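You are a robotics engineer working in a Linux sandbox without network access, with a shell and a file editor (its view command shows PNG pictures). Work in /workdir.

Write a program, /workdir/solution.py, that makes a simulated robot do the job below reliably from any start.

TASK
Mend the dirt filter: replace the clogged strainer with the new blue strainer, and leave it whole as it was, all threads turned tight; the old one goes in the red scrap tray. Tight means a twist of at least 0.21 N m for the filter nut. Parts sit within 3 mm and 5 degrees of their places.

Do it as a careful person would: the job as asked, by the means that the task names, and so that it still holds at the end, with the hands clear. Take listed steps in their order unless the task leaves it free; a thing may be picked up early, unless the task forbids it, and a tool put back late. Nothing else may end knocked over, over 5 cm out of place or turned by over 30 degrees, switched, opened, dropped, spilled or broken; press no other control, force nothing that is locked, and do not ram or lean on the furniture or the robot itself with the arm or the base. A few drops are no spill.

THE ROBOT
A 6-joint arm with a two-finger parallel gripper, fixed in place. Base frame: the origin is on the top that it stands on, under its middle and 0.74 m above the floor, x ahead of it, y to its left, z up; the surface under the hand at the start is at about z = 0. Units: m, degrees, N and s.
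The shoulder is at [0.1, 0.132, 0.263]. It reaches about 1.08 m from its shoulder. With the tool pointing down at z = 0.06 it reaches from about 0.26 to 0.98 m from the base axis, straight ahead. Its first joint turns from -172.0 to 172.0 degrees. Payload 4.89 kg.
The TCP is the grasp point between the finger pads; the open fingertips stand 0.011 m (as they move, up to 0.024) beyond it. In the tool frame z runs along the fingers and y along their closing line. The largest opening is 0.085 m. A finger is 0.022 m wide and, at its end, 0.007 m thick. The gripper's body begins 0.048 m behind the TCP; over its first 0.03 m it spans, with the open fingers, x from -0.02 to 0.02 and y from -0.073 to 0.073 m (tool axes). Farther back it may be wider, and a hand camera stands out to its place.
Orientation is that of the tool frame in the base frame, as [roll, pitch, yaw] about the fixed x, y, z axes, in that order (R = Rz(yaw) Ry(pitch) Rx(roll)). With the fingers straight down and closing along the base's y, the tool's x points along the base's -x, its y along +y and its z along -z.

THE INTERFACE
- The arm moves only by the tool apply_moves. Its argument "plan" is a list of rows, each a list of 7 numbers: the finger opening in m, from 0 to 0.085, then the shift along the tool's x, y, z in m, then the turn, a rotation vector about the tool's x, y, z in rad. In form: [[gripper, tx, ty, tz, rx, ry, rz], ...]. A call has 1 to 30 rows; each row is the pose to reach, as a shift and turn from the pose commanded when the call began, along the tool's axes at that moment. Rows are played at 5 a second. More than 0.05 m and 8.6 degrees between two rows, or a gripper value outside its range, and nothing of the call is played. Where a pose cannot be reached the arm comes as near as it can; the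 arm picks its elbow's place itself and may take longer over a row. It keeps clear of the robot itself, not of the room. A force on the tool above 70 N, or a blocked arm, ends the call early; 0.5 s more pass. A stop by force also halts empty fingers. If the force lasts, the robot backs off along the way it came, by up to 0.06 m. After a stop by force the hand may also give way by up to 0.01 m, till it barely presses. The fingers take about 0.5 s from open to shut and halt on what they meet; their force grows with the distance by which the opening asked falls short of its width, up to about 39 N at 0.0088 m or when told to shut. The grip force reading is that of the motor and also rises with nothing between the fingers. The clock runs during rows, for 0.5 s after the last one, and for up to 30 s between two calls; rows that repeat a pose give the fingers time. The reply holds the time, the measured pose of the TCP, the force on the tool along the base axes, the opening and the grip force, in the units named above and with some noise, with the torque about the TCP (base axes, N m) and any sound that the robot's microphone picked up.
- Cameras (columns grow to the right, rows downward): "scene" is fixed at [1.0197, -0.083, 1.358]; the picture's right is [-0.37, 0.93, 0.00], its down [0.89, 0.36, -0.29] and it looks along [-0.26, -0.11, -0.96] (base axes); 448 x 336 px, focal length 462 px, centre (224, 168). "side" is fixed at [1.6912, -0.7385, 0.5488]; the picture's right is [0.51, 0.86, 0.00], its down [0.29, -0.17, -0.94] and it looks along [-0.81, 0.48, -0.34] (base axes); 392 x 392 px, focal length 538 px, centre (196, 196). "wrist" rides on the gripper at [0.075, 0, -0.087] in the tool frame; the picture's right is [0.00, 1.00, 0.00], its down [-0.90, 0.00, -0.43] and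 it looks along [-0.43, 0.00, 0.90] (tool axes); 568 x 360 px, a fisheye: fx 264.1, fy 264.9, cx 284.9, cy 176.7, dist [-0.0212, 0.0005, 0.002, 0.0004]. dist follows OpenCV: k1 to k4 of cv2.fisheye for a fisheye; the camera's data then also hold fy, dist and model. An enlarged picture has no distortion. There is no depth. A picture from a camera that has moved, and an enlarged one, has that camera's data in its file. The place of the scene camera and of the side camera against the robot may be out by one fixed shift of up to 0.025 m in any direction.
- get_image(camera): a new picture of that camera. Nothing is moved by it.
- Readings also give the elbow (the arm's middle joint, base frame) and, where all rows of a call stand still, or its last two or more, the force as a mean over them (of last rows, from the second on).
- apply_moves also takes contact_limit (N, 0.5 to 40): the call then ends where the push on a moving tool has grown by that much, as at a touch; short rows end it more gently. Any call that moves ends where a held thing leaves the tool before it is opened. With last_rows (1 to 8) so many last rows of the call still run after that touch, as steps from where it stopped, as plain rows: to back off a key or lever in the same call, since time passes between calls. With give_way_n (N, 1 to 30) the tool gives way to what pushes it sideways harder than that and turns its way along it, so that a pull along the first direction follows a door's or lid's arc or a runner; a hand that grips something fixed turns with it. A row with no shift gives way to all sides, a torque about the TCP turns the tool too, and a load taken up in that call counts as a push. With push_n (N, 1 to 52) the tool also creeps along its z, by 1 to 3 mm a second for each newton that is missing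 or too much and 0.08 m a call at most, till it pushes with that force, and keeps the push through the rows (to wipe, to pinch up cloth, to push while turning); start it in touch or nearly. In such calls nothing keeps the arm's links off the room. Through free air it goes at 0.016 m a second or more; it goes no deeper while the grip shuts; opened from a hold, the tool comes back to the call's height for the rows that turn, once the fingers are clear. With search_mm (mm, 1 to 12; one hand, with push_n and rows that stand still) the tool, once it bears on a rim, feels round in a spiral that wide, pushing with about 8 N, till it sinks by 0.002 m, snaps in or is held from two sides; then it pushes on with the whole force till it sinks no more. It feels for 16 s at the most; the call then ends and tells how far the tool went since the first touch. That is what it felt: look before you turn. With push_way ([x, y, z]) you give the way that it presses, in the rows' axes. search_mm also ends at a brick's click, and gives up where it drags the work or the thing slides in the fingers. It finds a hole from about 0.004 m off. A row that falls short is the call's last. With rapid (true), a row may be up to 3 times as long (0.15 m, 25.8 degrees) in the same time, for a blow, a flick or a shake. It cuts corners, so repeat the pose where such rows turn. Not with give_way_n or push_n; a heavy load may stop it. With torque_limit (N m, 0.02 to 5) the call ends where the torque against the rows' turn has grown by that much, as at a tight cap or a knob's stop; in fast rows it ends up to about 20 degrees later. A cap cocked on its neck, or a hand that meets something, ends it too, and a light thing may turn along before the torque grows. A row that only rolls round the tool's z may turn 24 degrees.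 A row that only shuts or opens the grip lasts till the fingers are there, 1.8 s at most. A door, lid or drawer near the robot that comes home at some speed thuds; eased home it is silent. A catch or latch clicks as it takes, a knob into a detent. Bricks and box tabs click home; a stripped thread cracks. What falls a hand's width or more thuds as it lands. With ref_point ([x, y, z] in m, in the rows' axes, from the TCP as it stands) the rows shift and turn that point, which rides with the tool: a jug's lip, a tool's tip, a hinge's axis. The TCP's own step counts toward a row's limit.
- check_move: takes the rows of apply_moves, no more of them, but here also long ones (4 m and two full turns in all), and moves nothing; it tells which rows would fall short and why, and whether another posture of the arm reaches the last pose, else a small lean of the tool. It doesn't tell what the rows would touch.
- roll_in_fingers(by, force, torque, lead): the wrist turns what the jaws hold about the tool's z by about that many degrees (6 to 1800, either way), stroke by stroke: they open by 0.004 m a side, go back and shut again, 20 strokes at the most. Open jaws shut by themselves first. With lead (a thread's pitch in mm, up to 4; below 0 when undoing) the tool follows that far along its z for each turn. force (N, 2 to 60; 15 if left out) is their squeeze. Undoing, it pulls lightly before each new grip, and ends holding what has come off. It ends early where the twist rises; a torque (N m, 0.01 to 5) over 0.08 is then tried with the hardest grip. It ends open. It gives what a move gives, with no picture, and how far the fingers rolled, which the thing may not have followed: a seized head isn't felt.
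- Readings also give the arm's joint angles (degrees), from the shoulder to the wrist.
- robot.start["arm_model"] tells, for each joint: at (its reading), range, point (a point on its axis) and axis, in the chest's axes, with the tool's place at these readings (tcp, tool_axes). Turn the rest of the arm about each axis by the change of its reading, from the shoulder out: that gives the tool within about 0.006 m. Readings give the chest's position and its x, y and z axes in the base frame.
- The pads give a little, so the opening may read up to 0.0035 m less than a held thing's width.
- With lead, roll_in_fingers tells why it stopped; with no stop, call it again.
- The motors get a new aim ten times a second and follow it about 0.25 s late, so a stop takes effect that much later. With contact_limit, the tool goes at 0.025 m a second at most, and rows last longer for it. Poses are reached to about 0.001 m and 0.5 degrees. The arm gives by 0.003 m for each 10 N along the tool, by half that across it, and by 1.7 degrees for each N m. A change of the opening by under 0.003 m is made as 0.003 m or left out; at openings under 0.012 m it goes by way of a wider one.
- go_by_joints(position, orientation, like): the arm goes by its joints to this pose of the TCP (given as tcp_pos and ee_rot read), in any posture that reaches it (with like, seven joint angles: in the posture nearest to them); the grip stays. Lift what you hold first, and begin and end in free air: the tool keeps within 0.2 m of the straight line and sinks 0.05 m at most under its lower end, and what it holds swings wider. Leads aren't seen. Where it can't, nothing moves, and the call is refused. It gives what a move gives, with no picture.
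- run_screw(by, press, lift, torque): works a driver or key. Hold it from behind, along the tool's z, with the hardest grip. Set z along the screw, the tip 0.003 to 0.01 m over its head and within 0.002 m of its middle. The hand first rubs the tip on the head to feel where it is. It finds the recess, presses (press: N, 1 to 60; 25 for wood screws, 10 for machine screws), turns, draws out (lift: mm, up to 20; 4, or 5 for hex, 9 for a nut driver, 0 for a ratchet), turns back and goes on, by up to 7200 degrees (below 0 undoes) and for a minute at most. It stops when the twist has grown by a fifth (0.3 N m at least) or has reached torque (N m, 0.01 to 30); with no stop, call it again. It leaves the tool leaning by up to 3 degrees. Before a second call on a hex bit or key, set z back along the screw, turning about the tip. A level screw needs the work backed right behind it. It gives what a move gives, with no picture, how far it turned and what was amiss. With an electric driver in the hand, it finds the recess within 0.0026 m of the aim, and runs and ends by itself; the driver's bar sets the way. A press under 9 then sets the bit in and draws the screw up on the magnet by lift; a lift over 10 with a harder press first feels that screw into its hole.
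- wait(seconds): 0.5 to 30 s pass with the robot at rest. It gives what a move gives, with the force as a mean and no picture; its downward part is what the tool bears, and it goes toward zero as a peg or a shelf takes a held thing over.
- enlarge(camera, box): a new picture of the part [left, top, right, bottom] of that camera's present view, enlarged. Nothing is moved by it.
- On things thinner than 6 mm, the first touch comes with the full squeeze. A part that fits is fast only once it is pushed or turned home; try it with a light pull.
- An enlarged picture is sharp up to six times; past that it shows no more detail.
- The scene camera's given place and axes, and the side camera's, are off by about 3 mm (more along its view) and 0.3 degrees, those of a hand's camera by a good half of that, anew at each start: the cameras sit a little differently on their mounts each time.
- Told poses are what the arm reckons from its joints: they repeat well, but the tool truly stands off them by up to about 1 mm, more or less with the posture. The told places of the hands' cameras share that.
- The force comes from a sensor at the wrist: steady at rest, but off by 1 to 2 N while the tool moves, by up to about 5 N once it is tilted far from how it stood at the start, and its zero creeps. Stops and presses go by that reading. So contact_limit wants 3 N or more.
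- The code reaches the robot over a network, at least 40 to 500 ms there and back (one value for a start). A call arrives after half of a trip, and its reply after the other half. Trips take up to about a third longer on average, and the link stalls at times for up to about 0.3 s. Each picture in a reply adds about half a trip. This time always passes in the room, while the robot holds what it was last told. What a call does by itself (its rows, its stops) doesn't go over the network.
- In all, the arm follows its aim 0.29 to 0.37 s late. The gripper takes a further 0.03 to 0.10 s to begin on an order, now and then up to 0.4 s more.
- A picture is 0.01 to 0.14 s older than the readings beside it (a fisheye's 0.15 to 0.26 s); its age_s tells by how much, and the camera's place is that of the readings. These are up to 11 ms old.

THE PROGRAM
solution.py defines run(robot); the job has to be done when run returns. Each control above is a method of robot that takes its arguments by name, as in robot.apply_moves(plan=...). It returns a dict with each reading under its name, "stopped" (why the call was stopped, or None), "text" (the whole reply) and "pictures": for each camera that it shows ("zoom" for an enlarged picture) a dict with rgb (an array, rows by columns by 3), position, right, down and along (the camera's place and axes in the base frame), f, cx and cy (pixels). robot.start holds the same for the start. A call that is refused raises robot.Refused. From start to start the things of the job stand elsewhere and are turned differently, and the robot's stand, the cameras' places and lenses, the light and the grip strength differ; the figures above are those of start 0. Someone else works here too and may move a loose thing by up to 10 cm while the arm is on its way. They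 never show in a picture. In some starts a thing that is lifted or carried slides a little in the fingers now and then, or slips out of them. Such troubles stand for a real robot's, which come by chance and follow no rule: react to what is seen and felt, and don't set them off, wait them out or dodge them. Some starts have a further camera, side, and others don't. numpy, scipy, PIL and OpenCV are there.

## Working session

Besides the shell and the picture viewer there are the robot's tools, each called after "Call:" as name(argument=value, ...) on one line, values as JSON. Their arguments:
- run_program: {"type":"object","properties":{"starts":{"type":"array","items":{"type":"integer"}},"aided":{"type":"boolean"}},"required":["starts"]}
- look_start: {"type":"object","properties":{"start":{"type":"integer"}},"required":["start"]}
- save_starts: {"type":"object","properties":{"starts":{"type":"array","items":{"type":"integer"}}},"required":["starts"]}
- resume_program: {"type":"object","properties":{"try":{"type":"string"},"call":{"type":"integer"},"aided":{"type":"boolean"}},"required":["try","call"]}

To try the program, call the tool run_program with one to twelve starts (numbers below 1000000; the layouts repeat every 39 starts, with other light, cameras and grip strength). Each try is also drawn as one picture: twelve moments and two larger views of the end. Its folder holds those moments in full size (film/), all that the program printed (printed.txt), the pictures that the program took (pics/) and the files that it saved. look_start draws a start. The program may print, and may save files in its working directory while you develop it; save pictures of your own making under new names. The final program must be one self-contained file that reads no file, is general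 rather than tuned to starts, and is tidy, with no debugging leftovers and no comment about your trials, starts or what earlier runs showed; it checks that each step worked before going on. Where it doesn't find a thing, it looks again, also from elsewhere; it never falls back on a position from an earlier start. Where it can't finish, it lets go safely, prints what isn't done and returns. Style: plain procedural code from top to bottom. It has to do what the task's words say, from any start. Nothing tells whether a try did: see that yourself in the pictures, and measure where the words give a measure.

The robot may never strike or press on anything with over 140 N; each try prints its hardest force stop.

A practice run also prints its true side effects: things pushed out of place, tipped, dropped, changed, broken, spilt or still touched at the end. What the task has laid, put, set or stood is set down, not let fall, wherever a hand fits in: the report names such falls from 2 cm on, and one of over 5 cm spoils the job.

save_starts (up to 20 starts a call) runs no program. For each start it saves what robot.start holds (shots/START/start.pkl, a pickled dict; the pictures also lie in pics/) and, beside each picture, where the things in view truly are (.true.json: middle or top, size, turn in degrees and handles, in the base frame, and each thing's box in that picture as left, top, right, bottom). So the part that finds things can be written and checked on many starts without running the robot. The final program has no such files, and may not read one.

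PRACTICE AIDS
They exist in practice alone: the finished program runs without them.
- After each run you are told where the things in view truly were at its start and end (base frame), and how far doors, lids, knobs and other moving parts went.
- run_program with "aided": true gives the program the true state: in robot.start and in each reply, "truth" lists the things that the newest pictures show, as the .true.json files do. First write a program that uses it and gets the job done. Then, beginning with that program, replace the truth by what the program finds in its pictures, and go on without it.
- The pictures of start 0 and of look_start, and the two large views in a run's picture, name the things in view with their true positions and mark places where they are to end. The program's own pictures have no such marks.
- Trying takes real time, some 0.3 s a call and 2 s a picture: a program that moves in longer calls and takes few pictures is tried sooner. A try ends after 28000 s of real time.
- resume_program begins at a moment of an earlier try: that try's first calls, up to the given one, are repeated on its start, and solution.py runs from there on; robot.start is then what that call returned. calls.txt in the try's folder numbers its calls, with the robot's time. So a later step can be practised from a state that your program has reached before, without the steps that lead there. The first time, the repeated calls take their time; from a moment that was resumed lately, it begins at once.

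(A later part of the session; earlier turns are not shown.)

```bash
cd /workdir && cat dev/p2_vision.py
```

```text
# ---------------------------------------------------------------- pictures

def point(xy, z):
    return np.array([xy[0], xy[1], z], float)


def distance(a, b):
    """Level distance between two places."""
    return float(np.hypot(a[0] - b[0], a[1] - b[1]))


def unit(vectors):
    return vectors / np.maximum(np.linalg.norm(vectors, axis=-1, keepdims=True), 1e-9)


def heading(angle):
    return np.array([np.cos(angle), np.sin(angle)])


def camera_axes(cam):
    return np.column_stack([cam["right"], cam["down"], cam["along"]])


def remounted(cam, mount):
    """The camera, shifted (m) and turned (rad) along its own axes by the six numbers of mount."""
    axes = camera_axes(cam)
    right, down, along = (axes @ Rotation.from_rotvec(mount[3:]).as_matrix()).T
    return dict(cam, position=cam["position"] + axes @ mount[:3], right=right, down=down, along=along)


def project(cam, points):
    """Pixel columns and rows of points of the base frame."""
    x, y, z = np.moveaxis((points - cam["position"]) @ camera_axes(cam), -1, 0)
    if cam.get("model") == "fisheye":
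        off_axis = np.maximum(np.hypot(x, y), 1e-9)
        angle = np.arctan2(off_axis, z)
        scale = angle * np.polyval([*cam["dist"][::-1], 1.0], angle ** 2) / off_axis
    else:
        scale = 1.0 / np.maximum(z, 1e-6)
    return cam["cx"] + cam["f"] * x * scale, cam["cy"] + cam.get("fy", cam["f"]) * y * scale


def top_view(cam, middle, half, cell):
    """The picture laid out on the level plane through middle: colours, and each cell's place."""
    steps = np.arange(-round(half / cell), round(half / cell) + 1) * cell
    x, y = np.meshgrid(middle[0] + steps, middle[1] + steps)
    places = np.dstack([x, y, np.full_like(x, middle[2])])
    u, v = project(cam, places)
    return cv2.remap(cam["rgb"], u.astype(np.float32), v.astype(np.float32), cv2.INTER_LINEAR), places


def coloured(rgb, colour):
    hue, saturation, value = cv2.split(cv2.cvtColor(rgb.astype(np.float32) / 255, cv2.COLOR_RGB2HSV))
    (h0, h1), (s0, s1), (v0, v1) = COLOURS[colour]
    return (((hue - h0) % 360 <= h1 - h0) & (saturation >= s0) & (saturation <= s1)
            & (value > v0) & (value <= v1))


def blobs(mask):
    """The connected patches of a mask, the largest first."""
    _, labels, stats, _ = cv2.connectedComponentsWithStats(mask.astype(np.uint8))
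    return [labels == i + 1 for i in np.argsort(-stats[1:, cv2.CC_STAT_AREA])[:40]]


def hull(mask):
    corners = cv2.convexHull(cv2.findNonZero(mask.astype(np.uint8)))
    return cv2.fillConvexPoly(np.zeros(mask.shape, np.uint8), corners, 1) > 0


def depth_inside(mask, cell):
    """How far each cell lies inside the mask."""
    padded = np.pad(mask, 1).astype(np.uint8)
    return cv2.distanceTransform(padded, cv2.DIST_L2, 5)[1:-1, 1:-1] * cell


def ring_candidates(part, cam, around, spread, count):
    """Likely middles of an upright part's top face, within spread of around and at its height."""
    drop = cam["position"][2] - around[2]
    cell = max(0.0003, 0.7 * drop / cam["f"], spread / 200)
    margin = int((part.rim + 0.003) / cell) + 2
    rgb, places = top_view(cam, around, spread + margin * cell, cell)
    shade = cv2.GaussianBlur(np.log(rgb.astype(np.float32) + 20), (0, 0), 1.0)
    dx, dy = cv2.Sobel(shade, -1, 1, 0) / 8, cv2.Sobel(shade, -1, 0, 1) / 8
    size = len(rgb) - 2 * margin
    inner = np.s_[margin:-margin, margin:-margin]
    shrink = drop / (drop + part.bevel)
    rim_shift = (cam["position"] - around)[:2] * (1 - shrink)
    score = np.zeros((size, size), np.float32)
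    for angle in np.arange(20) * np.pi / 20:
        way = heading(angle)
        edge = np.minimum(np.linalg.norm(dx * way[0] + dy * way[1], axis=2), 0.08)
        for offset in (part.hole * way, -part.hole * way,
                       rim_shift + part.rim * shrink * way, rim_shift - part.rim * shrink * way):
            column, row = margin + np.rint(offset / cell).astype(int)
            score += edge[row:row + size, column:column + size]
    radius = np.hypot(*np.meshgrid(*[np.arange(-margin, margin + 1) * cell] * 2))
    face = ((radius > part.hole + 0.001) & (radius < part.rim - 0.001)).astype(np.float32)
    share = cv2.filter2D(coloured(rgb, part.colour).astype(np.float32), -1, face / face.sum())[inner]
    score *= share * (share > 0.35)
    found = []
    while len(found) < count and score.max() > 0:
        best = places[inner][np.unravel_index(score.argmax(), score.shape)]
        found.append(best)
        score[np.linalg.norm(places[inner] - best, axis=2) < part.rim] = 0
    return found


def ring_outline(part, cam, top, axis, on_stud):
    """Samples of a part's visible circles: radius, depth under the top, outward way and kind."""
    away = top - cam["position"]
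    away = unit(away - axis * (away @ axis))
    angle = np.linspace(-np.pi, np.pi, 72, endpoint=False)
    ways = np.outer(np.cos(angle), away) + np.outer(np.sin(angle), np.cross(axis, away))
    circles = [(part.hole, 0.0, np.abs(angle) <= np.pi, True),
               (part.rim, part.bevel, np.abs(angle) <= (np.pi if part.colour == "black" else 1.5), False)]
    if part.skirt:
        circles.append((part.rim, part.skirt, np.abs(angle) > 2.1, False))
    samples = [(radius, depth, ways[i], is_hole) for radius, depth, seen, is_hole in circles
               for i in np.flatnonzero(seen)
               if not (on_stud and np.cos(angle[i]) > -0.3 and abs(np.sin(angle[i])) * radius < 0.0052)]
    return [np.array(column) for column in zip(*samples)]


def fit_ring(part, cam, top, on_stud=False, may_lean=False):
    """Fit a part's circles to the picture's edges, starting upright with the top face at top.

    Gives the top's middle, the part's axis and the share of the outline that was found.
    """
    shade = np.log(cam["rgb"].astype(np.float32) + 20)
    eye = cam["position"]
    start = np.array([*top * 1000, 0.0, 0.0])
    slack = np.array([50, 50, 8] + [12 if may_lean else 0.05] * 2)
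    rough = 2.5 if part.colour == "brass" else 1.0

    def pose(q):
        return q[:3] / 1000, Rotation.from_rotvec(np.radians([q[3], q[4], 0])).apply(UP)

    q = start
    for window in (0.002, 0.0012, 0.0008, 0.0006):
        top, axis = pose(q)
        radius, depth, ways, is_hole = ring_outline(part, cam, top, axis, on_stud)
        offsets = np.arange(-1, 1.001, 0.00004 / window) * window
        widths = np.where(is_hole, 1.0, min(rough, 0.002 / window))
        spokes = (top - depth[:, None, None] * axis
                  + (radius[:, None] + np.outer(widths, offsets))[..., None] * ways[:, None])
        u, v = project(cam, spokes)
        profile = np.dstack([map_coordinates(shade[..., k], [v, u], order=1, mode="nearest") for k in range(3)])
        slope = gaussian_filter1d(profile, 3, axis=1, order=1, mode="nearest")
        if part.colour != "black":
            slope[~is_hole] -= 0.8 * slope[~is_hole].mean(axis=2, keepdims=True)
        strength = np.linalg.norm(slope, axis=2) * (0.7 + 0.3 * np.cos(offsets / window * np.pi / 2))
        peak = strength.argmax(axis=1)
        rows = np.arange(len(peak))
        clear = (strength[rows, peak] > 0.008) & (peak > 2) & (peak < len(offsets) - 3)
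        rays = spokes[rows, peak] - eye
        tolerance = np.where(is_hole, 0.00012, 0.00012 * rough)

        def misses(q):
            top, axis = pose(q)
            middles = top - depth[:, None] * axis
            hits = eye + rays * (((middles - eye) @ axis) / (rays @ axis))[:, None]
            return (np.linalg.norm(hits - middles, axis=1) - radius) / tolerance

        q = least_squares(lambda q: np.concatenate([misses(q)[clear], (q - start) / slack]), q,
                          loss="cauchy", f_scale=window / 0.0006, max_nfev=20).x
    found = clear & (np.abs(misses(q)) < 2)
    shares = [found[~is_hole].mean()] + ([found[is_hole].mean()] if is_hole.sum() > 30 else [])
    top, axis = pose(q)
    return SimpleNamespace(top=top, axis=axis, quality=float(np.mean(shares)))


def measure_ring(part, cam, around, spread, rises=(0.0,), on_stud=False, may_lean=False):
    """The part's top face near around, tried at several heights along the line of sight; or None."""
    sight = around - cam["position"]
    fits = []
    for rise in rises:
        for top in ring_candidates(part, cam, around + sight * rise / sight[2], spread, 1):
            fits.append(fit_ring(part, cam, top, on_stud, may_lean))
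        if fits and fits[-1].quality > 0.85:
            break
    best = max(fits, key=lambda fit: fit.quality, default=None)
    return best if best and best.quality > 0.6 else None


def new_patches(part, cam, before, around):
    """Places near around with a patch of the part's colour and size that an earlier picture does not show."""
    cell = 0.0025
    size = part.width / cell
    rgb, places = top_view(cam, point(around, part.width / 2), 0.5, cell)
    old, _ = top_view(before, point(around, part.width / 2), 0.5, cell)
    change = np.maximum(cv2.subtract(rgb, cv2.dilate(old, None)), cv2.subtract(cv2.erode(old, None), rgb))
    weight = coloured(rgb, part.tint) * np.minimum(np.linalg.norm(change, axis=2) / 40, 1)
    weight *= cv2.erode(np.minimum(rgb, old).max(axis=2), None, iterations=3) > 0
    score = cv2.GaussianBlur(weight, (0, 0), 0.4 * size) - cv2.GaussianBlur(weight, (0, 0), size)
    found = []
    while len(found) < 4 and score.max() > 0.02:
        found.append((places[np.unravel_index(score.argmax(), score.shape)], score.max()))
        score[np.linalg.norm(places - found[-1][0], axis=2) < 0.05] = 0
    return found


def farthest(part, axes, ways):
    """From a part's middle to its farthest point along each way, for each lie of its axis."""
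    along = (ways * axes).sum(axis=-1, keepdims=True)
    across = ways - along * axes
    radius, height = np.subtract(part.profile, [0, part.height / 2]).T
    corner = (radius * np.linalg.norm(across, axis=-1, keepdims=True) + height * along).argmax(axis=-1)[..., None]
    return radius[corner] * unit(across) + height[corner] * axes


def outline_match(part, cam, middles, axes, band):
    """For each pose of a part, the share of its outline that has its tint inside and an edge across."""
    sight = middles.mean(axis=0) - cam["position"]
    picture = np.dstack([np.log(cam["rgb"].astype(np.float32) + 20), coloured(cam["rgb"], part.tint)])
    picture = cv2.GaussianBlur(picture, (0, 0), 0.4 * band * cam["f"] / np.linalg.norm(sight))
    ways = Rotation.from_rotvec(np.outer(np.arange(36) * np.pi / 18, unit(sight))).apply(
        unit(np.cross(sight, [1, 0, 0])))
    outline = middles[:, None] + farthest(part, axes[:, None], ways)
    inside, outside = (cv2.remap(picture, *np.float32(project(cam, outline + side * ways)), cv2.INTER_LINEAR,
                                 borderMode=cv2.BORDER_REPLICATE) for side in (-band, band))
    return (inside[..., 3] * np.tanh(np.linalg.norm((inside - outside)[..., :3], axis=2) / 0.4)).mean(axis=1)


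def fit_body(part, cams, around):
    """Fit a part in any pose to pictures, by keeping the best of ever finer random changes."""
    random = np.random.default_rng(0)
    axes = random.normal(size=(150, 3))
    axes[:60, 2] = 0
    axes[60:70] = [UP, -UP] * 5
    axes, middles = unit(axes), np.tile(around, (len(axes), 1))
    stray = 0.015
    for band in np.geomspace(0.005, 0.0008, 14):
        count = len(axes)
        changes = random.normal(size=(2, count, 4500 // count, 3))
        changes[:, :, 0] = 0
        middles, axes = middles[:, None] + stray * changes[0], unit(axes[:, None] + 0.06 * changes[1])
        match = np.mean([outline_match(part, cam, middles.reshape(-1, 3), axes.reshape(-1, 3), band)
                         for cam in cams], axis=0).reshape(count, -1)
        kept = np.argsort(-match.max(axis=1))[:int(0.85 * count)]
        best = kept, match.argmax(axis=1)[kept]
        middles, axes = middles[best], axes[best]
        stray = max(0.6 * stray, 0.5 * band)
    return SimpleNamespace(middle=middles[0], axis=axes[0], quality=float(match.max()))
```

```bash
cd /workdir && cat dev/p3_motion.py dev/p4_find.py
```

```text
# ---------------------------------------------------------------- moving

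def note(bot, reply):
    """Keep the readings of a reply."""
    bot.reply = reply
    bot.tcp = np.array(reply["tcp_pos"], float)
    bot.axes = Rotation.from_euler("xyz", reply["ee_rot"], degrees=True).as_matrix()
    bot.roll = reply["joint angles"][-1]


def pointing_down(yaw, lean=0.0):
    """Tool axes with the fingers down, the camera towards yaw and the wrist leaning away from it (rad)."""
    return Rotation.from_euler("xyz", [np.pi, -lean, yaw]).as_matrix()


def yaw_of(axes):
    return np.arctan2(axes[0, 1], -axes[1, 1])


def inward_yaw(place):
    """The yaw that has the camera on the robot's side of a place."""
    return np.arctan2(place[1], place[0]) + np.pi


def within_reach(bot, place, z):
    """The point at height z nearest to a place that the TCP reaches with the hand down."""
    radius = max(distance(place, bot.column), 1e-6)
    allowed = np.clip(radius, 0.3 if z > 0.25 else 0.1, 0.91 - 0.6 * z ** 2)
    return point(bot.column + (place[:2] - bot.column) * allowed / radius, z)


def play(bot, rows, **limits):
    """Play rows and tell whether the call was stopped. A part lost on the way is a mishap."""
    aim = bot.aim + bot.aim_axes @ rows[-1][1:4]
    aim_axes = bot.aim_axes @ Rotation.from_rotvec(rows[-1][4:]).as_matrix()
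    note(bot, bot.robot.apply_moves(plan=[[float(x) for x in row] for row in rows], **limits))
    bot.gap = rows[-1][0]
    # Rows count from the commanded pose, so that is kept, and drawn towards the measured one.
    miss, skew = bot.tcp - aim, Rotation.from_matrix(bot.axes @ aim_axes.T).as_rotvec()
    share = 1.0 if bot.reply["stopped"] or np.linalg.norm(miss) > 0.003 or np.linalg.norm(skew) > 0.03 else 0.25
    bot.aim, bot.aim_axes = aim + share * miss, Rotation.from_rotvec(share * skew).as_matrix() @ aim_axes
    if bot.held and bot.reply["finger_gap"] < bot.gap + 0.0015:
        name, bot.held = bot.held, None
        bot.places[name] = point(bot.tcp, 0.0)
        raise Mishap(f"the {name} slipped out of the fingers")
    return bool(bot.reply["stopped"])


def way_to(bot, target, axes):
    """The shift and turn, along the tool's axes, from the commanded pose to another."""
    return np.append(bot.aim_axes.T @ (target - bot.aim), Rotation.from_matrix(bot.aim_axes.T @ axes).as_rotvec())


def can_reach(bot, target, axes):
    """Whether the arm gets from here to over a pose and down to it."""
    plan = [[bot.gap, *map(float, way_to(bot, place, axes))] for place in (point(target, TRAVEL_Z), target)]
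    return "would fall short" not in bot.robot.check_move(plan=plan)["text"]


def move(bot, target, axes=None, gap=None, step=0.04, contact=None):
    """Move the TCP along a straight line. With contact (N), tell whether it touched on the way."""
    axes = bot.aim_axes if axes is None else axes
    gap = bot.gap if gap is None else gap
    limits = {"contact_limit": contact} if contact else {}
    while True:
        way = way_to(bot, target, axes)
        count = int(max(np.linalg.norm(way[:3]) / step, np.degrees(np.linalg.norm(way[3:])) / 8.3)) + 1
        if play(bot, [[gap, *way * k / count] for k in range(1, min(count, 30) + 1)], **limits):
            if contact:
                return True
            raise Mishap("a move was stopped: " + bot.reply["stopped"])
        if count <= 30:
            return False


def rise(bot, z):
    if bot.tcp[2] < z - 0.002:
        move(bot, point(bot.aim, z), step=0.03)


def travel(bot, target, axes, gap=None):
    """Go over the filter and the parts to a pose in free air."""
    overhang = bot.tcp[2] - held_foot(bot)[2] + 0.012 if bot.held else 0.0
    far = distance(bot.tcp, target) > 0.01
    if far:
        rise(bot, max(TRAVEL_Z, STUD_TOP + overhang))
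    face(bot, yaw_of(axes) - inward_yaw(target) + inward_yaw(bot.tcp))
    if far and target[2] < bot.tcp[2] - 0.005:
        move(bot, within_reach(bot, target, bot.tcp[2]), axes, gap)
    move(bot, target, axes, gap)


def fly(bot, place):
    """Go high over a place, where the hand passes over everything; empty fingers open."""
    if bot.tcp[2] < SEARCH_Z - 0.01:
        move(bot, within_reach(bot, bot.tcp, SEARCH_Z))
    travel(bot, within_reach(bot, place, SEARCH_Z), pointing_down(inward_yaw(place)), None if bot.held else 0.085)


def roll_rows(gap, degrees, start=(0, 0, 0), shift=(0, 0, 0), pivot=(0, 0, 0), pace=23.5):
    """Rows that roll the tool about the line through pivot while it shifts on from start."""
    count = int(abs(degrees) / pace) + 1
    rows = []
    for share in np.arange(1, count + 1) / count:
        turn = np.radians(degrees) * share * UP
        swing = pivot - Rotation.from_rotvec(turn).apply(pivot)
        rows.append([gap, *(start + share * np.array(shift) + swing), *turn])
    return rows


def roll_to(bot, roll):
    """Roll the hand in free air till its last joint reads roll."""
    if bot.axes[2, 2] > -0.99:
        move(bot, bot.aim, pointing_down(yaw_of(bot.axes)))
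    if play(bot, roll_rows(bot.gap, roll - bot.roll)):
        raise Mishap("a roll of the hand was stopped: " + bot.reply["stopped"])


def face(bot, yaw):
    """Roll the hand to a yaw that lies far off, the way round that keeps its last joint in range."""
    roll = (bot.roll - np.degrees(yaw - yaw_of(bot.aim_axes)) + 180) % 360 - 180
    if abs(roll - bot.roll) > 40:
        roll_to(bot, np.clip(roll, -STROKE_END, STROKE_END))


def set_jaws(bot, gap):
    play(bot, [[gap, 0, 0, 0, 0, 0, 0]])


def close_on(bot, name, width=None):
    """Grip a part and check by the opening that it is between the pads."""
    part = PARTS[name]
    width, opening = width or part.width, bot.gap
    set_jaws(bot, width - part.squeeze)
    if abs(bot.reply["finger_gap"] - width) > 0.003:
        set_jaws(bot, max(opening, width + 0.012))
        raise Mishap(f"the fingers did not close on the {name}")
    bot.held = name
    axis = bot.aim_axes.T @ UP
    bot.grasp = SimpleNamespace(top=(part.height - part.hold) * axis, axis=axis)


def let_go(bot):
    """Open the fingers round the held part, and keep where it was left."""
    name = bot.held
    bot.places[name] = held_foot(bot)
    bot.held = None
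    set_jaws(bot, min(bot.gap + 0.022, 0.085))


def held_foot(bot):
    """The middle of the held part's foot in the base frame."""
    return bot.tcp + bot.axes @ (bot.grasp.top - PARTS[bot.held].height * bot.grasp.axis)


def pose_for(bot, foot, yaw):
    """The TCP's place and axes that have the held part upright with its foot at foot."""
    axes = pointing_down(yaw)
    axes = Rotation.align_vectors([UP], [axes @ bot.grasp.axis])[0].as_matrix() @ axes
    return foot - axes @ (bot.grasp.top - PARTS[bot.held].height * bot.grasp.axis), axes


# ---------------------------------------------------------------- finding things

def wide_look(bot):
    return remounted(bot.robot.get_image(camera="wrist")["pictures"]["wrist"], bot.mount)


def close_look(bot, middle, half):
    """An enlarged wrist picture of what lies within half of a point."""
    note(bot, bot.robot.wait(seconds=0.5))  # the picture is older than the readings beside it
    lens = bot.lens
    right, down, along = (bot.axes @ camera_axes(lens)).T
    cam = dict(lens, position=bot.tcp + bot.axes @ lens["position"], right=right, down=down, along=along)
    u, v = project(cam, middle + half * np.array([[1, 0, 0], [-1, 0, 0], [0, 1, 0], [0, -1, 0], [0, 0, -0.5]]))
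    rows, columns = lens["rgb"].shape[:2]
    side = int(np.clip(1.1 * max(np.ptp(u), np.ptp(v)), 60, rows - 40))
    left = int(np.clip((u.min() + u.max() - side) / 2, 0, columns - side))
    top = int(np.clip((v.min() + v.max() - side) / 2, 0, rows - side))
    reply = bot.robot.enlarge(camera="wrist", box=[left, top, left + side, top + side])
    return remounted(reply["pictures"]["zoom"], bot.mount)


def see_part(bot, name, foot, spread=0.008, rises=(0.0,), on_stud=False):
    """Look closely for an upright part with its foot near foot; gives its foot, or None."""
    part = PARTS[name]
    top = foot + part.height * UP
    fit = measure_ring(part, close_look(bot, top, part.rim + spread + 0.004), top, spread, rises, on_stud)
    return fit and fit.top - part.height * UP


def read_scene(bot, cam):
    """Rough places of the mat, the filter, the scrap tray and the blue strainer, where they show."""
    cell = 0.004
    seen = {}
    rgb, places = top_view(cam, np.zeros(3), 1.15, cell)
    mats = blobs(cv2.medianBlur(coloured(rgb, "mat").astype(np.uint8), 5))
    if not mats:
        return seen
    mat = hull(mats[0])
    seen["mat"] = places[mat].mean(axis=0)
    off_mat = depth_inside(~mat, cell)
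    near_mat = off_mat < 0.3

    def at_height(mask, z):
        sight = places[mask].mean(axis=0) - cam["position"]
        return cam["position"] + sight * (1 - z / cam["position"][2])

    brass = coloured(rgb, "yellow") & (depth_inside(mat, cell) > 0.02)
    if brass.sum() * cell ** 2 > 0.0005:
        seen["filter"] = at_height(brass, 0.07)
    reds = blobs(coloured(rgb, "red") & near_mat)
    if reds and reds[0].sum() * cell ** 2 > 0.004:
        seen["scrap tray"] = at_height(hull(reds[0]), 0.015)
    white = cv2.blur(coloured(rgb, "white").astype(np.float32), (21, 21))
    bluish = coloured(rgb, "blue") & near_mat & (off_mat > 0.012)
    blues = [blob for blob in blobs(cv2.dilate(bluish.astype(np.uint8), None))
             if 0.001 < blob.sum() * cell ** 2 < 0.003 and white[blob].mean() > 0.25]
    if blues:
        best = max(blues, key=lambda blob: blob.sum() * white[blob].mean())
        seen["blue strainer"] = at_height(best, 0.045)
    return seen


def hint(bot, thing):
    """Where the scene camera has a thing, now or else when it last saw it; None if it never did."""
    bot.hints.update(read_scene(bot, bot.robot.get_image(camera="scene")["pictures"]["scene"]))
    return bot.hints[thing] + bot.scene_shift if thing in bot.hints else None


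def viewpoints(first, middle, radius):
    """Places to look from: the likeliest one, if there is one, then a ring round middle."""
    ring = [middle[:2] + radius * heading(inward_yaw(middle) + k * np.pi / 3) for k in range(6)]
    return ([] if first is None else [first]) + ring


def look_down_from(bot, place):
    fly(bot, place)
    return wide_look(bot)


def spot_upright(bot, name, cam, around):
    """Look closer at what may be an upright part in a wide picture; gives its foot, or None."""
    part = PARTS[name]
    for top in ring_candidates(part, cam, around + part.height * UP, 0.22, 4):
        foot = see_part(bot, name, top - part.height * UP, 0.012, (0.0, 0.008))
        if foot is not None and abs(foot[2] - around[2]) < 0.016:
            return foot
    return None


def find_filter(bot):
    """Find the nut on the filter, first in the scene picture and then from above."""
    bot.hints.update(read_scene(bot, bot.robot.start["pictures"]["scene"]))
    if "filter" not in bot.hints:
        fly(bot, bot.tcp * 0.6)
        hint(bot, "filter")
    middle = bot.hints.get("mat", bot.tcp)
    for place in viewpoints(bot.hints.get("filter", middle), middle, 0.2):
        foot = spot_upright(bot, "nut", look_down_from(bot, place), point(place, PARTS["nut"].seat))
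        if foot is not None:
            break
    else:
        raise Unfinished("the filter was not found")
    bot.stud = foot[:2]
    bot.yaw = inward_yaw(foot)
    if "filter" in bot.hints and distance(foot, bot.hints["filter"]) < 0.05:
        bot.scene_shift = point(foot - bot.hints["filter"], 0.0)


def calibrate(bot):
    """See the nut from several sides, and solve for the stud's place and the camera's true mount."""
    nut = PARTS["nut"]
    top_z = nut.seat + nut.height
    glare = 1.006  # the bright nut looks that much larger against the dark bowl
    views = []
    for z, roll in ((0.27, None), (0.175, None), (0.175, -110.0), (0.175, 70.0), (0.175, STROKE_END)):
        if roll is None:
            travel(bot, point(bot.stud, z), pointing_down(bot.yaw), gap=0.07)
        else:
            roll_to(bot, roll)
        top = point(bot.stud, top_z)
        cam = close_look(bot, top, nut.rim + 0.012)
        fit = measure_ring(nut, cam, top, 0.01, (0.0, 0.004, -0.004))
        if fit:
            views.append((cam, glare * camera_axes(cam).T @ (fit.top - cam["position"])))
    if len(views) < 4:
        raise Mishap("the nut was not seen well enough")

    def misses(q):
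        out = [q[:3] / 0.002, q[3:6] / 0.0035, [(q[8] - top_z) / 0.0005]]
        for cam, seen in views:
            cam = remounted(cam, q[:6])
            miss = camera_axes(cam).T @ (q[6:] - cam["position"]) - seen
            range_ = np.linalg.norm(seen)
            along = miss @ seen / range_
            out += [(miss - along * seen / range_) / 0.00015, [along / (0.03 * range_ ** 2)]]
        return np.concatenate(out)

    result = least_squares(misses, [0, 0, 0, 0, 0, 0, *bot.stud, top_z], x_scale=0.001, loss="soft_l1")
    if np.abs(result.fun[7:]).max() > 6:
        raise Mishap("the views of the nut do not agree")
    bot.mount += result.x[:6]
    bot.stud = result.x[6:8]
    for name in ("nut", "seal collar", "bowl", "ring magnet", "clogged strainer"):
        bot.places[name] = point(bot.stud, PARTS[name].seat)


def free_spot(bot, wanted=0.075):
    """A place on the mat near the filter, with the wanted room round it or as much as there is."""
    cell = 0.003
    away = -heading(bot.yaw)
    left = heading(bot.yaw - np.pi / 2)
    for offset in (0.05 * away, 0.1 * left, 0.18 * away):
        travel(bot, within_reach(bot, bot.stud + offset, 0.3), pointing_down(bot.yaw), gap=0.085)
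        rgb, places = top_view(wide_look(bot), point(bot.stud, 0.0), 0.45, cell)
        room = depth_inside(cv2.medianBlur(coloured(rgb, "mat").astype(np.uint8), 5), cell)
        offsets = places[..., :2] - bot.stud
        from_filter = np.linalg.norm(offsets, axis=2)
        radius = np.linalg.norm(places[..., :2] - bot.column, axis=2)
        usable = (from_filter > 0.16) & (radius > 0.3) & (radius < 0.82)
        # The forearm passes on the right of the hand, so the left is the roomier side.
        cost = from_filter - 0.3 * offsets @ left + 8 * np.maximum(wanted - room, 0)
        cost[~usable | (room < 0.055)] = np.inf
        if np.isfinite(cost.min()):
            return places[np.unravel_index(cost.argmin(), cost.shape)]
    raise Unfinished("there is no free place on the mat")


def see_scrap_tray(cam, around):
    """A point well inside the scrap tray, if a wrist picture shows the tray; else None."""
    cell = 0.002
    rgb, places = top_view(cam, point(around, 0.02), 0.3, cell)
    reds = blobs(coloured(rgb, "red"))
    if not reds or reds[0].sum() * cell ** 2 < 0.005:
        return None
    room = depth_inside(hull(reds[0]), cell)
    if room.max() < 0.04:
        return None
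    return point(places[room > room.max() - 0.01].mean(axis=0), 0.004)


def find_scrap_tray(bot):
    """Look for the scrap tray from above, first where the scene camera has it."""
    first = hint(bot, "scrap tray")
    for place in viewpoints(first, bot.hints.get("mat", bot.stud), 0.3):
        seen = see_scrap_tray(look_down_from(bot, place), place)
        if seen is not None:
            return seen
    raise Unfinished("the scrap tray was not found")


def is_seated(bot, name):
    """Whether a part sits in its place on the stud, as seen from above it."""
    part = PARTS[name]
    travel(bot, point(bot.stud, 0.175), pointing_down(yaw_of(bot.aim_axes)), gap=part.width + 0.02)
    foot = see_part(bot, name, point(bot.stud, part.seat), on_stud=name != "nut")
    return foot is not None and distance(foot, bot.stud) < 0.002 and abs(foot[2] - part.seat) < 0.0025


def grip_axes(bot, name, foot):
    """Tool axes for gripping an upright part: straight down, or leaning where the arm would meet its stand."""
    target = foot + (PARTS[name].hold - 0.01) * UP
    if can_reach(bot, target, pointing_down(bot.yaw)):
        return pointing_down(bot.yaw)
    travel(bot, point(bot.stud, max(bot.tcp[2], TRAVEL_Z)), pointing_down(bot.yaw))
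    for lean in np.radians([0, 12, 24, 36, 45]):
        for turn in np.radians([60, 30, 0, 90, -30]):
            axes = pointing_down(inward_yaw(foot) + turn, lean)
            if can_reach(bot, target, axes):
                return axes
    raise Unfinished(f"the {name} is out of reach")


def is_crowded(bot, name, place):
    """Whether the filter or another part is too near a place for the usual grip."""
    return distance(place, bot.stud) < NEAR_FILTER or any(
        distance(place, other_place) < 0.06 for other, other_place in bot.places.items() if other != name)


def see_in_place(bot, name):
    """The foot of a part, if it stands upright and free at its last known place; else None."""
    part = PARTS[name]
    foot = bot.places[name]
    if distance(foot, bot.stud) < 0.01:
        travel(bot, point(bot.stud, 0.175), pointing_down(bot.yaw), gap=part.width + 0.024)
        rises = np.arange(0, part.meets - part.seat + 0.004, 0.006)
        return see_part(bot, name, point(bot.stud, part.seat), 0.008, rises, on_stud=True)
    if is_crowded(bot, name, foot):
        return None
    look_z = max(0.105, foot[2] + part.height + 0.05)
    travel(bot, point(foot, look_z), grip_axes(bot, name, foot), gap=part.width + 0.024)
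    foot = see_part(bot, name, foot, 0.012, (0.0, 0.005))
    return foot if foot is not None and foot[2] > -0.004 else None  # a nut on its head seems sunk


def see_body(bot, name, around):
    """Look from three sides at what may be a part in any pose; gives its middle and axis, or None."""
    part = PARTS[name]
    cams = []
    for side in (0.0, 0.15, -0.15):
        fly(bot, around[:2] + side * heading(inward_yaw(around) + np.pi / 2))
        cams.append(close_look(bot, around, 0.06))
        body = fit_body(part, cams, around)
        if body.quality < (0.45 if side else 0.6):
            return None
    lowest = body.middle[2] + farthest(part, body.axis, -UP)[2]
    return body if -0.012 < lowest < (STUD_TOP if distance(body.middle, bot.stud) < 0.06 else 0.02) else None


def standing(part, foot):
    return SimpleNamespace(middle=foot + part.height / 2 * UP, axis=UP)


def search(bot, name):
    """Look from above, at its last place and then all round it, for a part that stands or has fallen."""
    part = PARTS[name]
    last = bot.places.get(name)
    first = hint(bot, name) if last is None else last
    examined, doubtful = [], []
    for place in viewpoints(first, bot.stud if first is None else first, 0.22):
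        cam = look_down_from(bot, place)
        foot = spot_upright(bot, name, cam, point(place, 0.0))
        if foot is not None:
            return standing(part, foot)
        if last is None:
            continue
        likely = [standing(part, foot).middle for foot in (last, point(bot.stud, part.seat))]
        for around in likely + body_candidates(part, cam, place, 8):
            if all(np.linalg.norm(around - other) > 0.02 for other in examined):
                examined.append(around)
                body = see_body(bot, name, around)
                if body and body.quality > 0.62:
                    return body
                doubtful += [body] if body else []
    if not doubtful:
        raise Unfinished(f"the {name} was not found")
    return max(doubtful, key=lambda body: body.quality)


def check_grasp(bot):
    """Measure how the held part lies in the hand, and tell whether that is squarely enough."""
    part = PARTS[bot.held]
    top = bot.tcp + bot.axes @ bot.grasp.top
    fit = measure_ring(part, close_look(bot, top, part.rim + 0.012), top, 0.008,
                       (0.0, -0.004, -0.008, -0.012, 0.004), may_lean=bot.axes[2, 2] < -0.87)
    if fit is None:
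        return False
    top, axis = bot.axes.T @ (fit.top - bot.tcp), bot.axes.T @ fit.axis
    lean = np.degrees(np.linalg.norm(axis - bot.grasp.axis))
    bot.grasp = SimpleNamespace(top=top, axis=axis if lean > 1.5 else bot.grasp.axis)
    sunk = -top @ axis - (part.hold - part.height)
    aside = np.linalg.norm(np.cross(top, axis))
    return lean < 3 and aside < 0.003 and sunk < 0.25 * part.height
```

```bash
cd /workdir && cat dev/p4b_fallen.py dev/p5_job.py
```

```text
# ---------------------------------------------------------------- fallen parts

def awkwardness(bot, name, target, axes, gap):
    """A cost for a pose of the hand at a part: it grows where the hand would meet something or leans badly."""
    fingers, links = ((-0.011, gap / 2, -0.02), (0.011, gap / 2 + 0.008, 0.022)), \
        ((-0.02, gap / 2, -0.08), (0.02, 0.065, -0.025))
    body, camera = ((-0.04, 0, -0.16), (0.04, 0.04, -0.05)), ((0.05, 0, -0.11), (0.1, 0.03, -0.07))
    grid = np.mgrid[0:1:5j, 0:1:5j, 0:1:5j].reshape(3, -1).T
    half = np.vstack([low + grid * np.subtract(high, low) for low, high in (fingers, links, body, camera)])
    points = target + np.vstack([half, half * [1, -1, 1]]) @ axes.T
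    posts = [(bot.stud, 0.034, PARTS["bowl"].seat), (bot.stud, 0.004, STUD_TOP)] + [
        (place, PARTS[other].width / 2, place[2] + PARTS[other].height)
        for other, place in bot.places.items() if other != name]
    depth = max(np.minimum(radius - np.linalg.norm(points[:, :2] - place[:2], axis=1), top - points[:, 2]).max()
                for place, radius, top in posts)
    # The forearm comes from the robot on the hand's right, so the wrist leans best outward and to the left.
    wrist = -axes[:2, 2]
    lean, amiss = np.linalg.norm(wrist), 1 - unit(wrist) @ heading(inward_yaw(target) - 0.75 * np.pi)
    turn = 1 - np.cos(yaw_of(axes) - inward_yaw(target))
    return 300 * max(depth + 0.006, 0) + 0.1 * lean * (1 + amiss) + 10 * max(lean - 0.55, 0) * max(amiss - 0.3, 0) \
        + 0.1 * turn


def unsteadiness(part, axis, lean):
    """A cost for setting a part down at a lean of the hand, with its axis given in the tool's frame.

    Upright is best, then on its side, then on its head; in between it would topple.
    """
    tilt = np.degrees(np.arccos(np.clip((pointing_down(0.0, lean) @ axis)[2], -1, 1)))
    tilt = min(tilt, 180 - tilt) if part.reversible else tilt
    return np.interp(tilt, [0, 20, 35, 70, 80, 100, 110, 160, 170], [0, 0.2, 4, 4, 1, 1, 4, 4, 2])


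def cheapest(bot, options):
    """The cheapest of the options for a pose that the arm can reach."""
    for option in sorted(options, key=lambda option: option.cost)[:25]:
        if can_reach(bot, option.target, option.axes):
            return option
    raise Unfinished("a fallen part is out of reach")


def is_flat(body):
    return abs(body.axis[2]) > 0.75


def grip_body(bot, name, body):
    """Grip a part in any pose, across its round side or else by its ends, so that it can be turned upright."""
    part = PARTS[name]
    options = []
    for turn in np.radians(np.arange(0, 360, 30 if is_flat(body) else 90)):
        for lean in LEANS:
            axes = pointing_down(np.arctan2(body.axis[1], body.axis[0]) + turn, lean)
            axis = axes.T @ body.axis
            width = part.height if abs(axis[1]) > 0.7 else part.width
            gap = min(1.3 * width + 0.013, 0.085)
            target = body.middle - 0.013 * axes[:, 2]
            cost = (awkwardness(bot, name, target, axes, gap) + min(unsteadiness(part, axis, end) for end in LEANS)
                    + sum(3 for failed in bot.failed_grips if np.abs(failed - axes).max() < 0.4))
            options.append(SimpleNamespace(cost=cost, target=target, axes=axes, width=width, gap=gap))
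    fly(bot, body.middle)
    grip = cheapest(bot, options)
    bot.failed_grips.append(grip.axes)
    travel(bot, point(grip.target, TRAVEL_Z + 0.02), grip.axes, grip.gap)
    if move(bot, grip.target, step=0.005, contact=5):
        if bot.tcp[2] > grip.target[2] + 0.013:
            raise Mishap(f"the hand met something on its way down to the {name}")
        move(bot, bot.aim + 0.002 * UP)  # the fingertips come off the bench
    close_on(bot, name, grip.width)
    bot.failed_grips.clear()
    top = body.middle + part.height / 2 * body.axis
    bot.grasp = SimpleNamespace(top=bot.axes.T @ (top - bot.tcp), axis=bot.axes.T @ body.axis)


def turn_over_spot(bot, name, spot):
    """Take the held part to just over a spot, turned as near to upright as it can be set down."""
    part = PARTS[name]
    middle = bot.grasp.top - part.height / 2 * bot.grasp.axis
    if move(bot, bot.aim + 0.04 * UP, step=0.005, contact=15):
        raise Mishap(f"the {name} is caught")
    if distance(bot.tcp, bot.stud) > 0.25:
        fly(bot, spot)
    rise(bot, TRAVEL_Z + 0.02)
    travel(bot, point(spot, TRAVEL_Z + 0.02), pointing_down(inward_yaw(spot)))
    options = []
    for turn in np.radians(np.arange(-120, 121, 30)):
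        for lean in LEANS:
            axes = pointing_down(inward_yaw(spot) + turn, lean)
            target = spot - axes @ middle + max(-farthest(part, axes @ bot.grasp.axis, -UP)[2], 0.016) * UP
            cost = awkwardness(bot, name, target, axes, bot.gap + 0.022) + unsteadiness(part, bot.grasp.axis, lean)
            options.append(SimpleNamespace(cost=cost, target=target, axes=axes))
    pose = cheapest(bot, options)
    travel(bot, point(pose.target, TRAVEL_Z), pose.axes)
    move(bot, pose.target + 0.025 * UP, step=0.015)


def set_right(bot, name, body):
    """Take a part that lies, or stands where the hand has no room, to a roomy spot and turn it towards upright."""
    if bot.roomy_spot is None or distance(body.middle, bot.roomy_spot) > 0.04:
        bot.roomy_spot = free_spot(bot, 0.13)
    grip_body(bot, name, body)
    try:
        turn_over_spot(bot, name, bot.roomy_spot)
    finally:
        if bot.held:
            middle = bot.grasp.top - PARTS[name].height / 2 * bot.grasp.axis
            move(bot, point(bot.aim, 0.0), step=0.004, contact=5)
            let_go(bot)
            bot.places[name] = point(bot.tcp + bot.axes @ middle, 0.0)
    rise(bot, TRAVEL_Z)


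def locate(bot, name):
    """The foot of a part, measured from close above it. One that has moved is sought, and stood up if need be."""
    part = PARTS[name]
    for _ in range(8):
        last = bot.places.get(name)
        foot = None if last is None else see_in_place(bot, name)
        if foot is not None:
            bot.places[name] = foot
            return foot
        body = search(bot, name)
        bot.places[name] = point(body.middle, 0.0)
        crowded = is_crowded(bot, name, body.middle)
        if is_flat(body):
            if not crowded and (last is None or distance(body.middle, last) > 0.008):
                continue
            body.axis = UP if crowded or part.reversible else -UP  # from close above it was not upright
        set_right(bot, name, body)
    raise Unfinished(f"the {name} could not be stood up")

# ---------------------------------------------------------------- handling parts

def pick_up(bot, name):
    """Find a part, on the stud or elsewhere, and grip it."""
    part = PARTS[name]
    foot = locate(bot, name)
    move(bot, foot + max(part.height + 0.03, part.hold + 0.012) * UP)
    if move(bot, foot + part.hold * UP, step=0.005, contact=6):
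        if distance(foot, bot.stud) > 0.01:
            bot.failed_grips.append(bot.aim_axes)
            rise(bot, TRAVEL_Z)
            set_right(bot, name, standing(part, foot))
        raise Mishap(f"the fingers met something on their way down to the {name}")
    close_on(bot, name)


def carry(bot, foot):
    """Lift the held part clear of the stud and take it over a place, still at that height."""
    yaw = yaw_of(bot.aim_axes)
    top_of_way = STUD_TOP + 0.012
    if held_foot(bot)[2] < top_of_way - 0.002:
        move(bot, bot.aim + (top_of_way - held_foot(bot)[2]) * UP, step=0.025)
    elif held_foot(bot)[2] > top_of_way + 0.05:
        move(bot, within_reach(bot, foot, bot.tcp[2]), step=0.03)
    move(bot, *pose_for(bot, point(foot, top_of_way), yaw), step=0.03)


def set_down(bot, foot):
    """Lower the held part till it stands, and let go of it."""
    yaw = yaw_of(bot.aim_axes)
    check_grasp(bot)
    move(bot, *pose_for(bot, foot + 0.01 * UP, yaw), step=0.03)
    if not move(bot, *pose_for(bot, foot - 0.008 * UP, yaw), step=0.004, contact=4):
        raise Mishap(f"the {bot.held} found nothing to stand on")
    let_go(bot)


def put_aside(bot, name):
    """Stand the held part on its place on the mat, and see that it stands there."""
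    carry(bot, bot.spots[name])
    set_down(bot, bot.spots[name])
    locate(bot, name)


def is_scrapped(bot, name):
    """Whether a part stands well inside the scrap tray, as seen from above it."""
    foot = locate(bot, name)
    rise(bot, TRAVEL_Z + 0.02)
    tray = see_scrap_tray(wide_look(bot), foot)
    return tray is not None and distance(foot, tray) < 0.04


def put_in_scrap(bot, name):
    """Stand the held part in the scrap tray, and see that it is there."""
    for _ in range(4):
        carry(bot, within_reach(bot, bot.scrap, 0.2))
        seen = see_scrap_tray(wide_look(bot), bot.tcp)
        bot.scrap = find_scrap_tray(bot) if seen is None else seen
        if seen is not None and distance(seen, bot.tcp) < 0.05:
            break
    else:
        raise Mishap("the hand did not get over the scrap tray")
    set_down(bot, within_reach(bot, seen, seen[2]))
    if not is_scrapped(bot, name):
        raise Mishap(f"the {name} is not in the scrap tray")


def present_to_stud(bot, name, roll=None):
    """Bring the held part squarely over the stud, to just above where its close fit begins."""
    part = PARTS[name]
    source = point(bot.places[name], 0.0)
    carry(bot, bot.stud)
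    if roll is not None:
        roll_to(bot, roll)
    yaw = yaw_of(bot.aim_axes)
    if not check_grasp(bot):
        carry(bot, source)
        set_down(bot, source)
        raise Mishap(f"the {name} did not lie squarely in the fingers")
    if move(bot, *pose_for(bot, point(bot.stud, part.meets + 0.004), yaw), step=0.005, contact=6):
        raise Mishap(f"the {name} met something on its way down")
    return yaw


def put_on_stud(bot, name):
    """Slide the held part down the stud to its seat, let go, and see that it sits there."""
    part = PARTS[name]
    yaw = present_to_stud(bot, name)
    for _ in range(5):
        move(bot, *pose_for(bot, point(bot.stud, part.seat - 0.006), yaw), step=0.004, contact=6)
        if held_foot(bot)[2] < part.seat + 0.002:
            break
        # It has caught on an edge: circle a little under a light press.
        circle = [point(0.0007 * heading(k * np.pi / 4), -0.0015) for k in range(9)] + [-0.0015 * UP]
        play(bot, [[bot.gap, *bot.aim_axes.T @ shift, 0, 0, 0] for shift in circle])
    else:
        raise Mishap(f"the {name} does not come home")
    let_go(bot)
    if not is_seated(bot, name):
        raise Mishap(f"the {name} does not sit in its place")


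def back_off(bot):
    """After a mishap, go straight up into free air."""
    try:
        rise(bot, TRAVEL_Z + 0.02)
    except Mishap as mishap:
        print(mishap)


def retry(bot, step, *args):
    """Do a step, starting it anew after each mishap."""
    for _ in range(8):
        try:
            return step(bot, *args)
        except Mishap as mishap:
            print(f"{mishap}; trying again")
            back_off(bot)
    raise Unfinished("a step kept failing")


def transfer(bot, name, deliver):
    if bot.held != name:
        pick_up(bot, name)
    deliver(bot, name)


# ---------------------------------------------------------------- the nut

def reach_round_nut(bot, roll, z):
    """With the fingers open round the nut, roll the hand to roll and centre it on the stud."""
    if abs(roll - bot.roll) > 2:
        roll_to(bot, roll)
    if distance(bot.aim, bot.stud) > 0.0004 or abs(bot.aim[2] - z) > 0.0007 or bot.aim_axes[2, 2] > -0.99997:
        move(bot, point(bot.stud, z), pointing_down(yaw_of(bot.aim_axes)), step=0.01)


def stroke(bot, degrees, press, gap, pivot=(0, 0, 0), pace=23.5, **limits):
    """Turn the nut with the jaws at gap, following its lead and pressing (m, down) on top of it."""
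    lead = PITCH * degrees / 360
    rows = roll_rows(gap, degrees, shift=(0, 0, lead + press), pivot=pivot, pace=pace)
    return play(bot, [[gap, 0, 0, 0, 0, 0, 0]] * (gap != bot.gap) + rows + [rows[-1]] * 2, **limits)


def release_nut(bot, press):
    """Take the press off the nut and open the fingers round it."""
    bot.held = None
    play(bot, [[gap, 0, 0, -press, 0, 0, 0] for gap in (bot.gap, PARTS["nut"].width + 0.012)])


def undo_nut(bot):
    """Unscrew the nut stroke by stroke, pulling lightly, and end holding it."""
    nut = PARTS["nut"]
    pull = 0.002
    z = bot.places["nut"][2] + nut.hold
    move(bot, point(bot.stud, max(bot.tcp[2], z + 0.02)), gap=nut.width + 0.014)
    if move(bot, point(bot.stud, z), step=0.005, contact=6):
        raise Mishap("the fingers met something on their way down to the nut")
    for count in range(14):
        reach_round_nut(bot, STROKE_END, z)
        before = bot.tcp[2]
        if stroke(bot, -STROKE_END - bot.roll, -pull, nut.width - (0.012 if count == 0 else nut.squeeze)):
            release_nut(bot, 0.0)
            raise Mishap("a stroke on the nut was stopped")
        if bot.reply["finger_gap"] < nut.width - 0.003:
            raise Mishap("the nut is not between the fingers")
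        risen = bot.tcp[2] - before
        if risen > PITCH * 2 * STROKE_END / 360 + pull / 2:
            if not move(bot, bot.aim + 0.008 * UP, step=0.003, contact=5):
                close_on(bot, "nut")
                return
            release_nut(bot, 0.0)
        else:
            release_nut(bot, -pull)
        z += min(risen, PITCH)
        bot.places["nut"] = point(bot.stud, z - nut.hold)
    raise Unfinished("the nut does not come off")


def take_nut_off(bot):
    if bot.on_thread:
        undo_nut(bot)
        bot.on_thread = False
        move(bot, bot.aim + 0.012 * UP)
        face(bot, bot.yaw)
    transfer(bot, "nut", put_aside)


def start_nut(bot, name):
    """Set the held nut on the stud and turn it till a light pull shows that the thread has taken."""
    nut = PARTS[name]
    yaw = present_to_stud(bot, name, -STROKE_END)
    touched = move(bot, *pose_for(bot, point(bot.stud, STUD_TOP - 0.007), yaw), step=0.003, contact=4)
    if not touched or held_foot(bot)[2] < STUD_TOP - 0.005:
        raise Mishap("the nut did not meet the stud")
    pivot = point(bot.grasp.top, 0.0)
    if stroke(bot, STROKE_END - bot.roll, 0.0015, bot.gap, pivot, torque_limit=0.15):
        stroke(bot, -STROKE_END - bot.roll, 0.0, bot.gap, pivot)
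        raise Mishap("the nut binds on the first turn")
    before = bot.tcp[2]
    play(bot, [[bot.gap, 0, 0, -0.004 * share, 0, 0, 0] for share in (0.5, 1, 1)])
    if bot.tcp[2] - before > 0.0015:
        raise Mishap("the thread did not take")
    bot.places[name] = point(bot.stud, held_foot(bot)[2])
    release_nut(bot, -0.0025)
    bot.on_thread = True


def tighten_nut(bot):
    """Run the nut down in long strokes, then turn it tight in small steps."""
    nut = PARTS["nut"]
    press = 0.001
    z = bot.places["nut"][2] + nut.hold
    for _ in range(14):
        reach_round_nut(bot, -STROKE_END, z)
        before = bot.tcp[2]
        near_home = z - nut.hold - nut.seat < 0.002
        snug = stroke(bot, 240 if near_home else STROKE_END - bot.roll, press, nut.width - nut.squeeze,
                      pace=9 if near_home else 23.5, torque_limit=0.12)
        z += bot.tcp[2] - before
        bot.places["nut"] = point(bot.stud, z - nut.hold)
        snug = snug or bot.reply["torque"][2] > 0.14
        release_nut(bot, 0.0 if snug else press)
        if snug and turn_tight(bot, z):
            return
    raise Unfinished("the nut does not come tight")


def turn_tight(bot, z):
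    """Turn the nut by small steps in the hardest grip; tell whether it has come tight."""
    reach_round_nut(bot, min(bot.roll, 70.0), z)
    zero = bot.reply["torque"][2]
    set_jaws(bot, 0.0)
    greatest = 0.0
    while greatest < TIGHT and bot.roll < STROKE_END:
        degrees = 3.0
        play(bot, roll_rows(0.0, degrees, shift=(0, 0, PITCH * degrees / 360)))
        felt = bot.reply["torque"][2] - zero
        if felt < greatest - 0.15:  # the pads ride over the knurl where the grip is too weak for more
            break
        greatest = max(greatest, felt)
    release_nut(bot, 0.0)
    return greatest > TIGHT - 0.07


def put_nut_on(bot):
    if not bot.on_thread:
        transfer(bot, "nut", start_nut)
    tighten_nut(bot)
    rise(bot, 0.175)
    if not is_seated(bot, "nut"):
        raise Unfinished("the nut is tight but does not sit in its place")


# ---------------------------------------------------------------- the job

def begin(robot):
    """The record of what is known of the robot and the parts."""
    bot = SimpleNamespace(robot=robot, gap=0.085, held=None, grasp=None, mount=np.zeros(6), stud=None, yaw=None,
                          on_thread=True, hints={}, scene_shift=np.zeros(3), places={}, spots={}, scrap=None,
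                          roomy_spot=None, failed_grips=[])
    note(bot, robot.start)
    bot.aim, bot.aim_axes = bot.tcp, bot.axes
    bot.column = np.add(robot.start["chest position"], robot.start["arm_model"]["point"][0])[:2]
    cam = robot.start["pictures"]["wrist"]
    bot.lens = dict(cam, position=bot.axes.T @ (cam["position"] - bot.tcp),
                    **{way: bot.axes.T @ cam[way] for way in ("right", "down", "along")})
    return bot


def give_up(bot):
    """Stand a held part somewhere safe and lift the hand clear."""
    try:
        if bot.held:
            spot = bot.spots.get(bot.held, bot.spots.get("nut"))
            carry(bot, spot)
            set_down(bot, spot)
    except Mishap as mishap:
        print(mishap)
    back_off(bot)


def run(robot):
    bot = begin(robot)
    doing = "finding the filter"
    try:
        retry(bot, find_filter)
        bot.spots["nut"] = retry(bot, free_spot)
        retry(bot, calibrate)

        doing = "taking off the nut"
        retry(bot, take_nut_off)
        for name in ("seal collar", "bowl", "ring magnet"):
            doing = f"taking off the {name}"
            bot.spots[name] = retry(bot, free_spot)
            retry(bot, transfer, name, put_aside)

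        doing = "scrapping the clogged strainer"
        bot.scrap = retry(bot, find_scrap_tray)
        retry(bot, transfer, "clogged strainer", put_in_scrap)

        for name in ("blue strainer", "ring magnet", "bowl", "seal collar"):
            doing = f"putting on the {name}"
            retry(bot, transfer, name, put_on_stud)
        doing = "putting on the nut"
        retry(bot, put_nut_on)

        doing = "checking the scrap tray"
        if not retry(bot, is_scrapped, "clogged strainer"):
            retry(bot, transfer, "clogged strainer", put_in_scrap)
        fly(bot, bot.stud)
        print("Done: the blue strainer is in, the nut is tight and the clogged strainer is in the scrap tray.")
    except (Unfinished, Mishap, robot.Refused) as trouble:
        print(f"Not done: {doing}, and all that comes after it ({trouble}).")
        give_up(bot)
```

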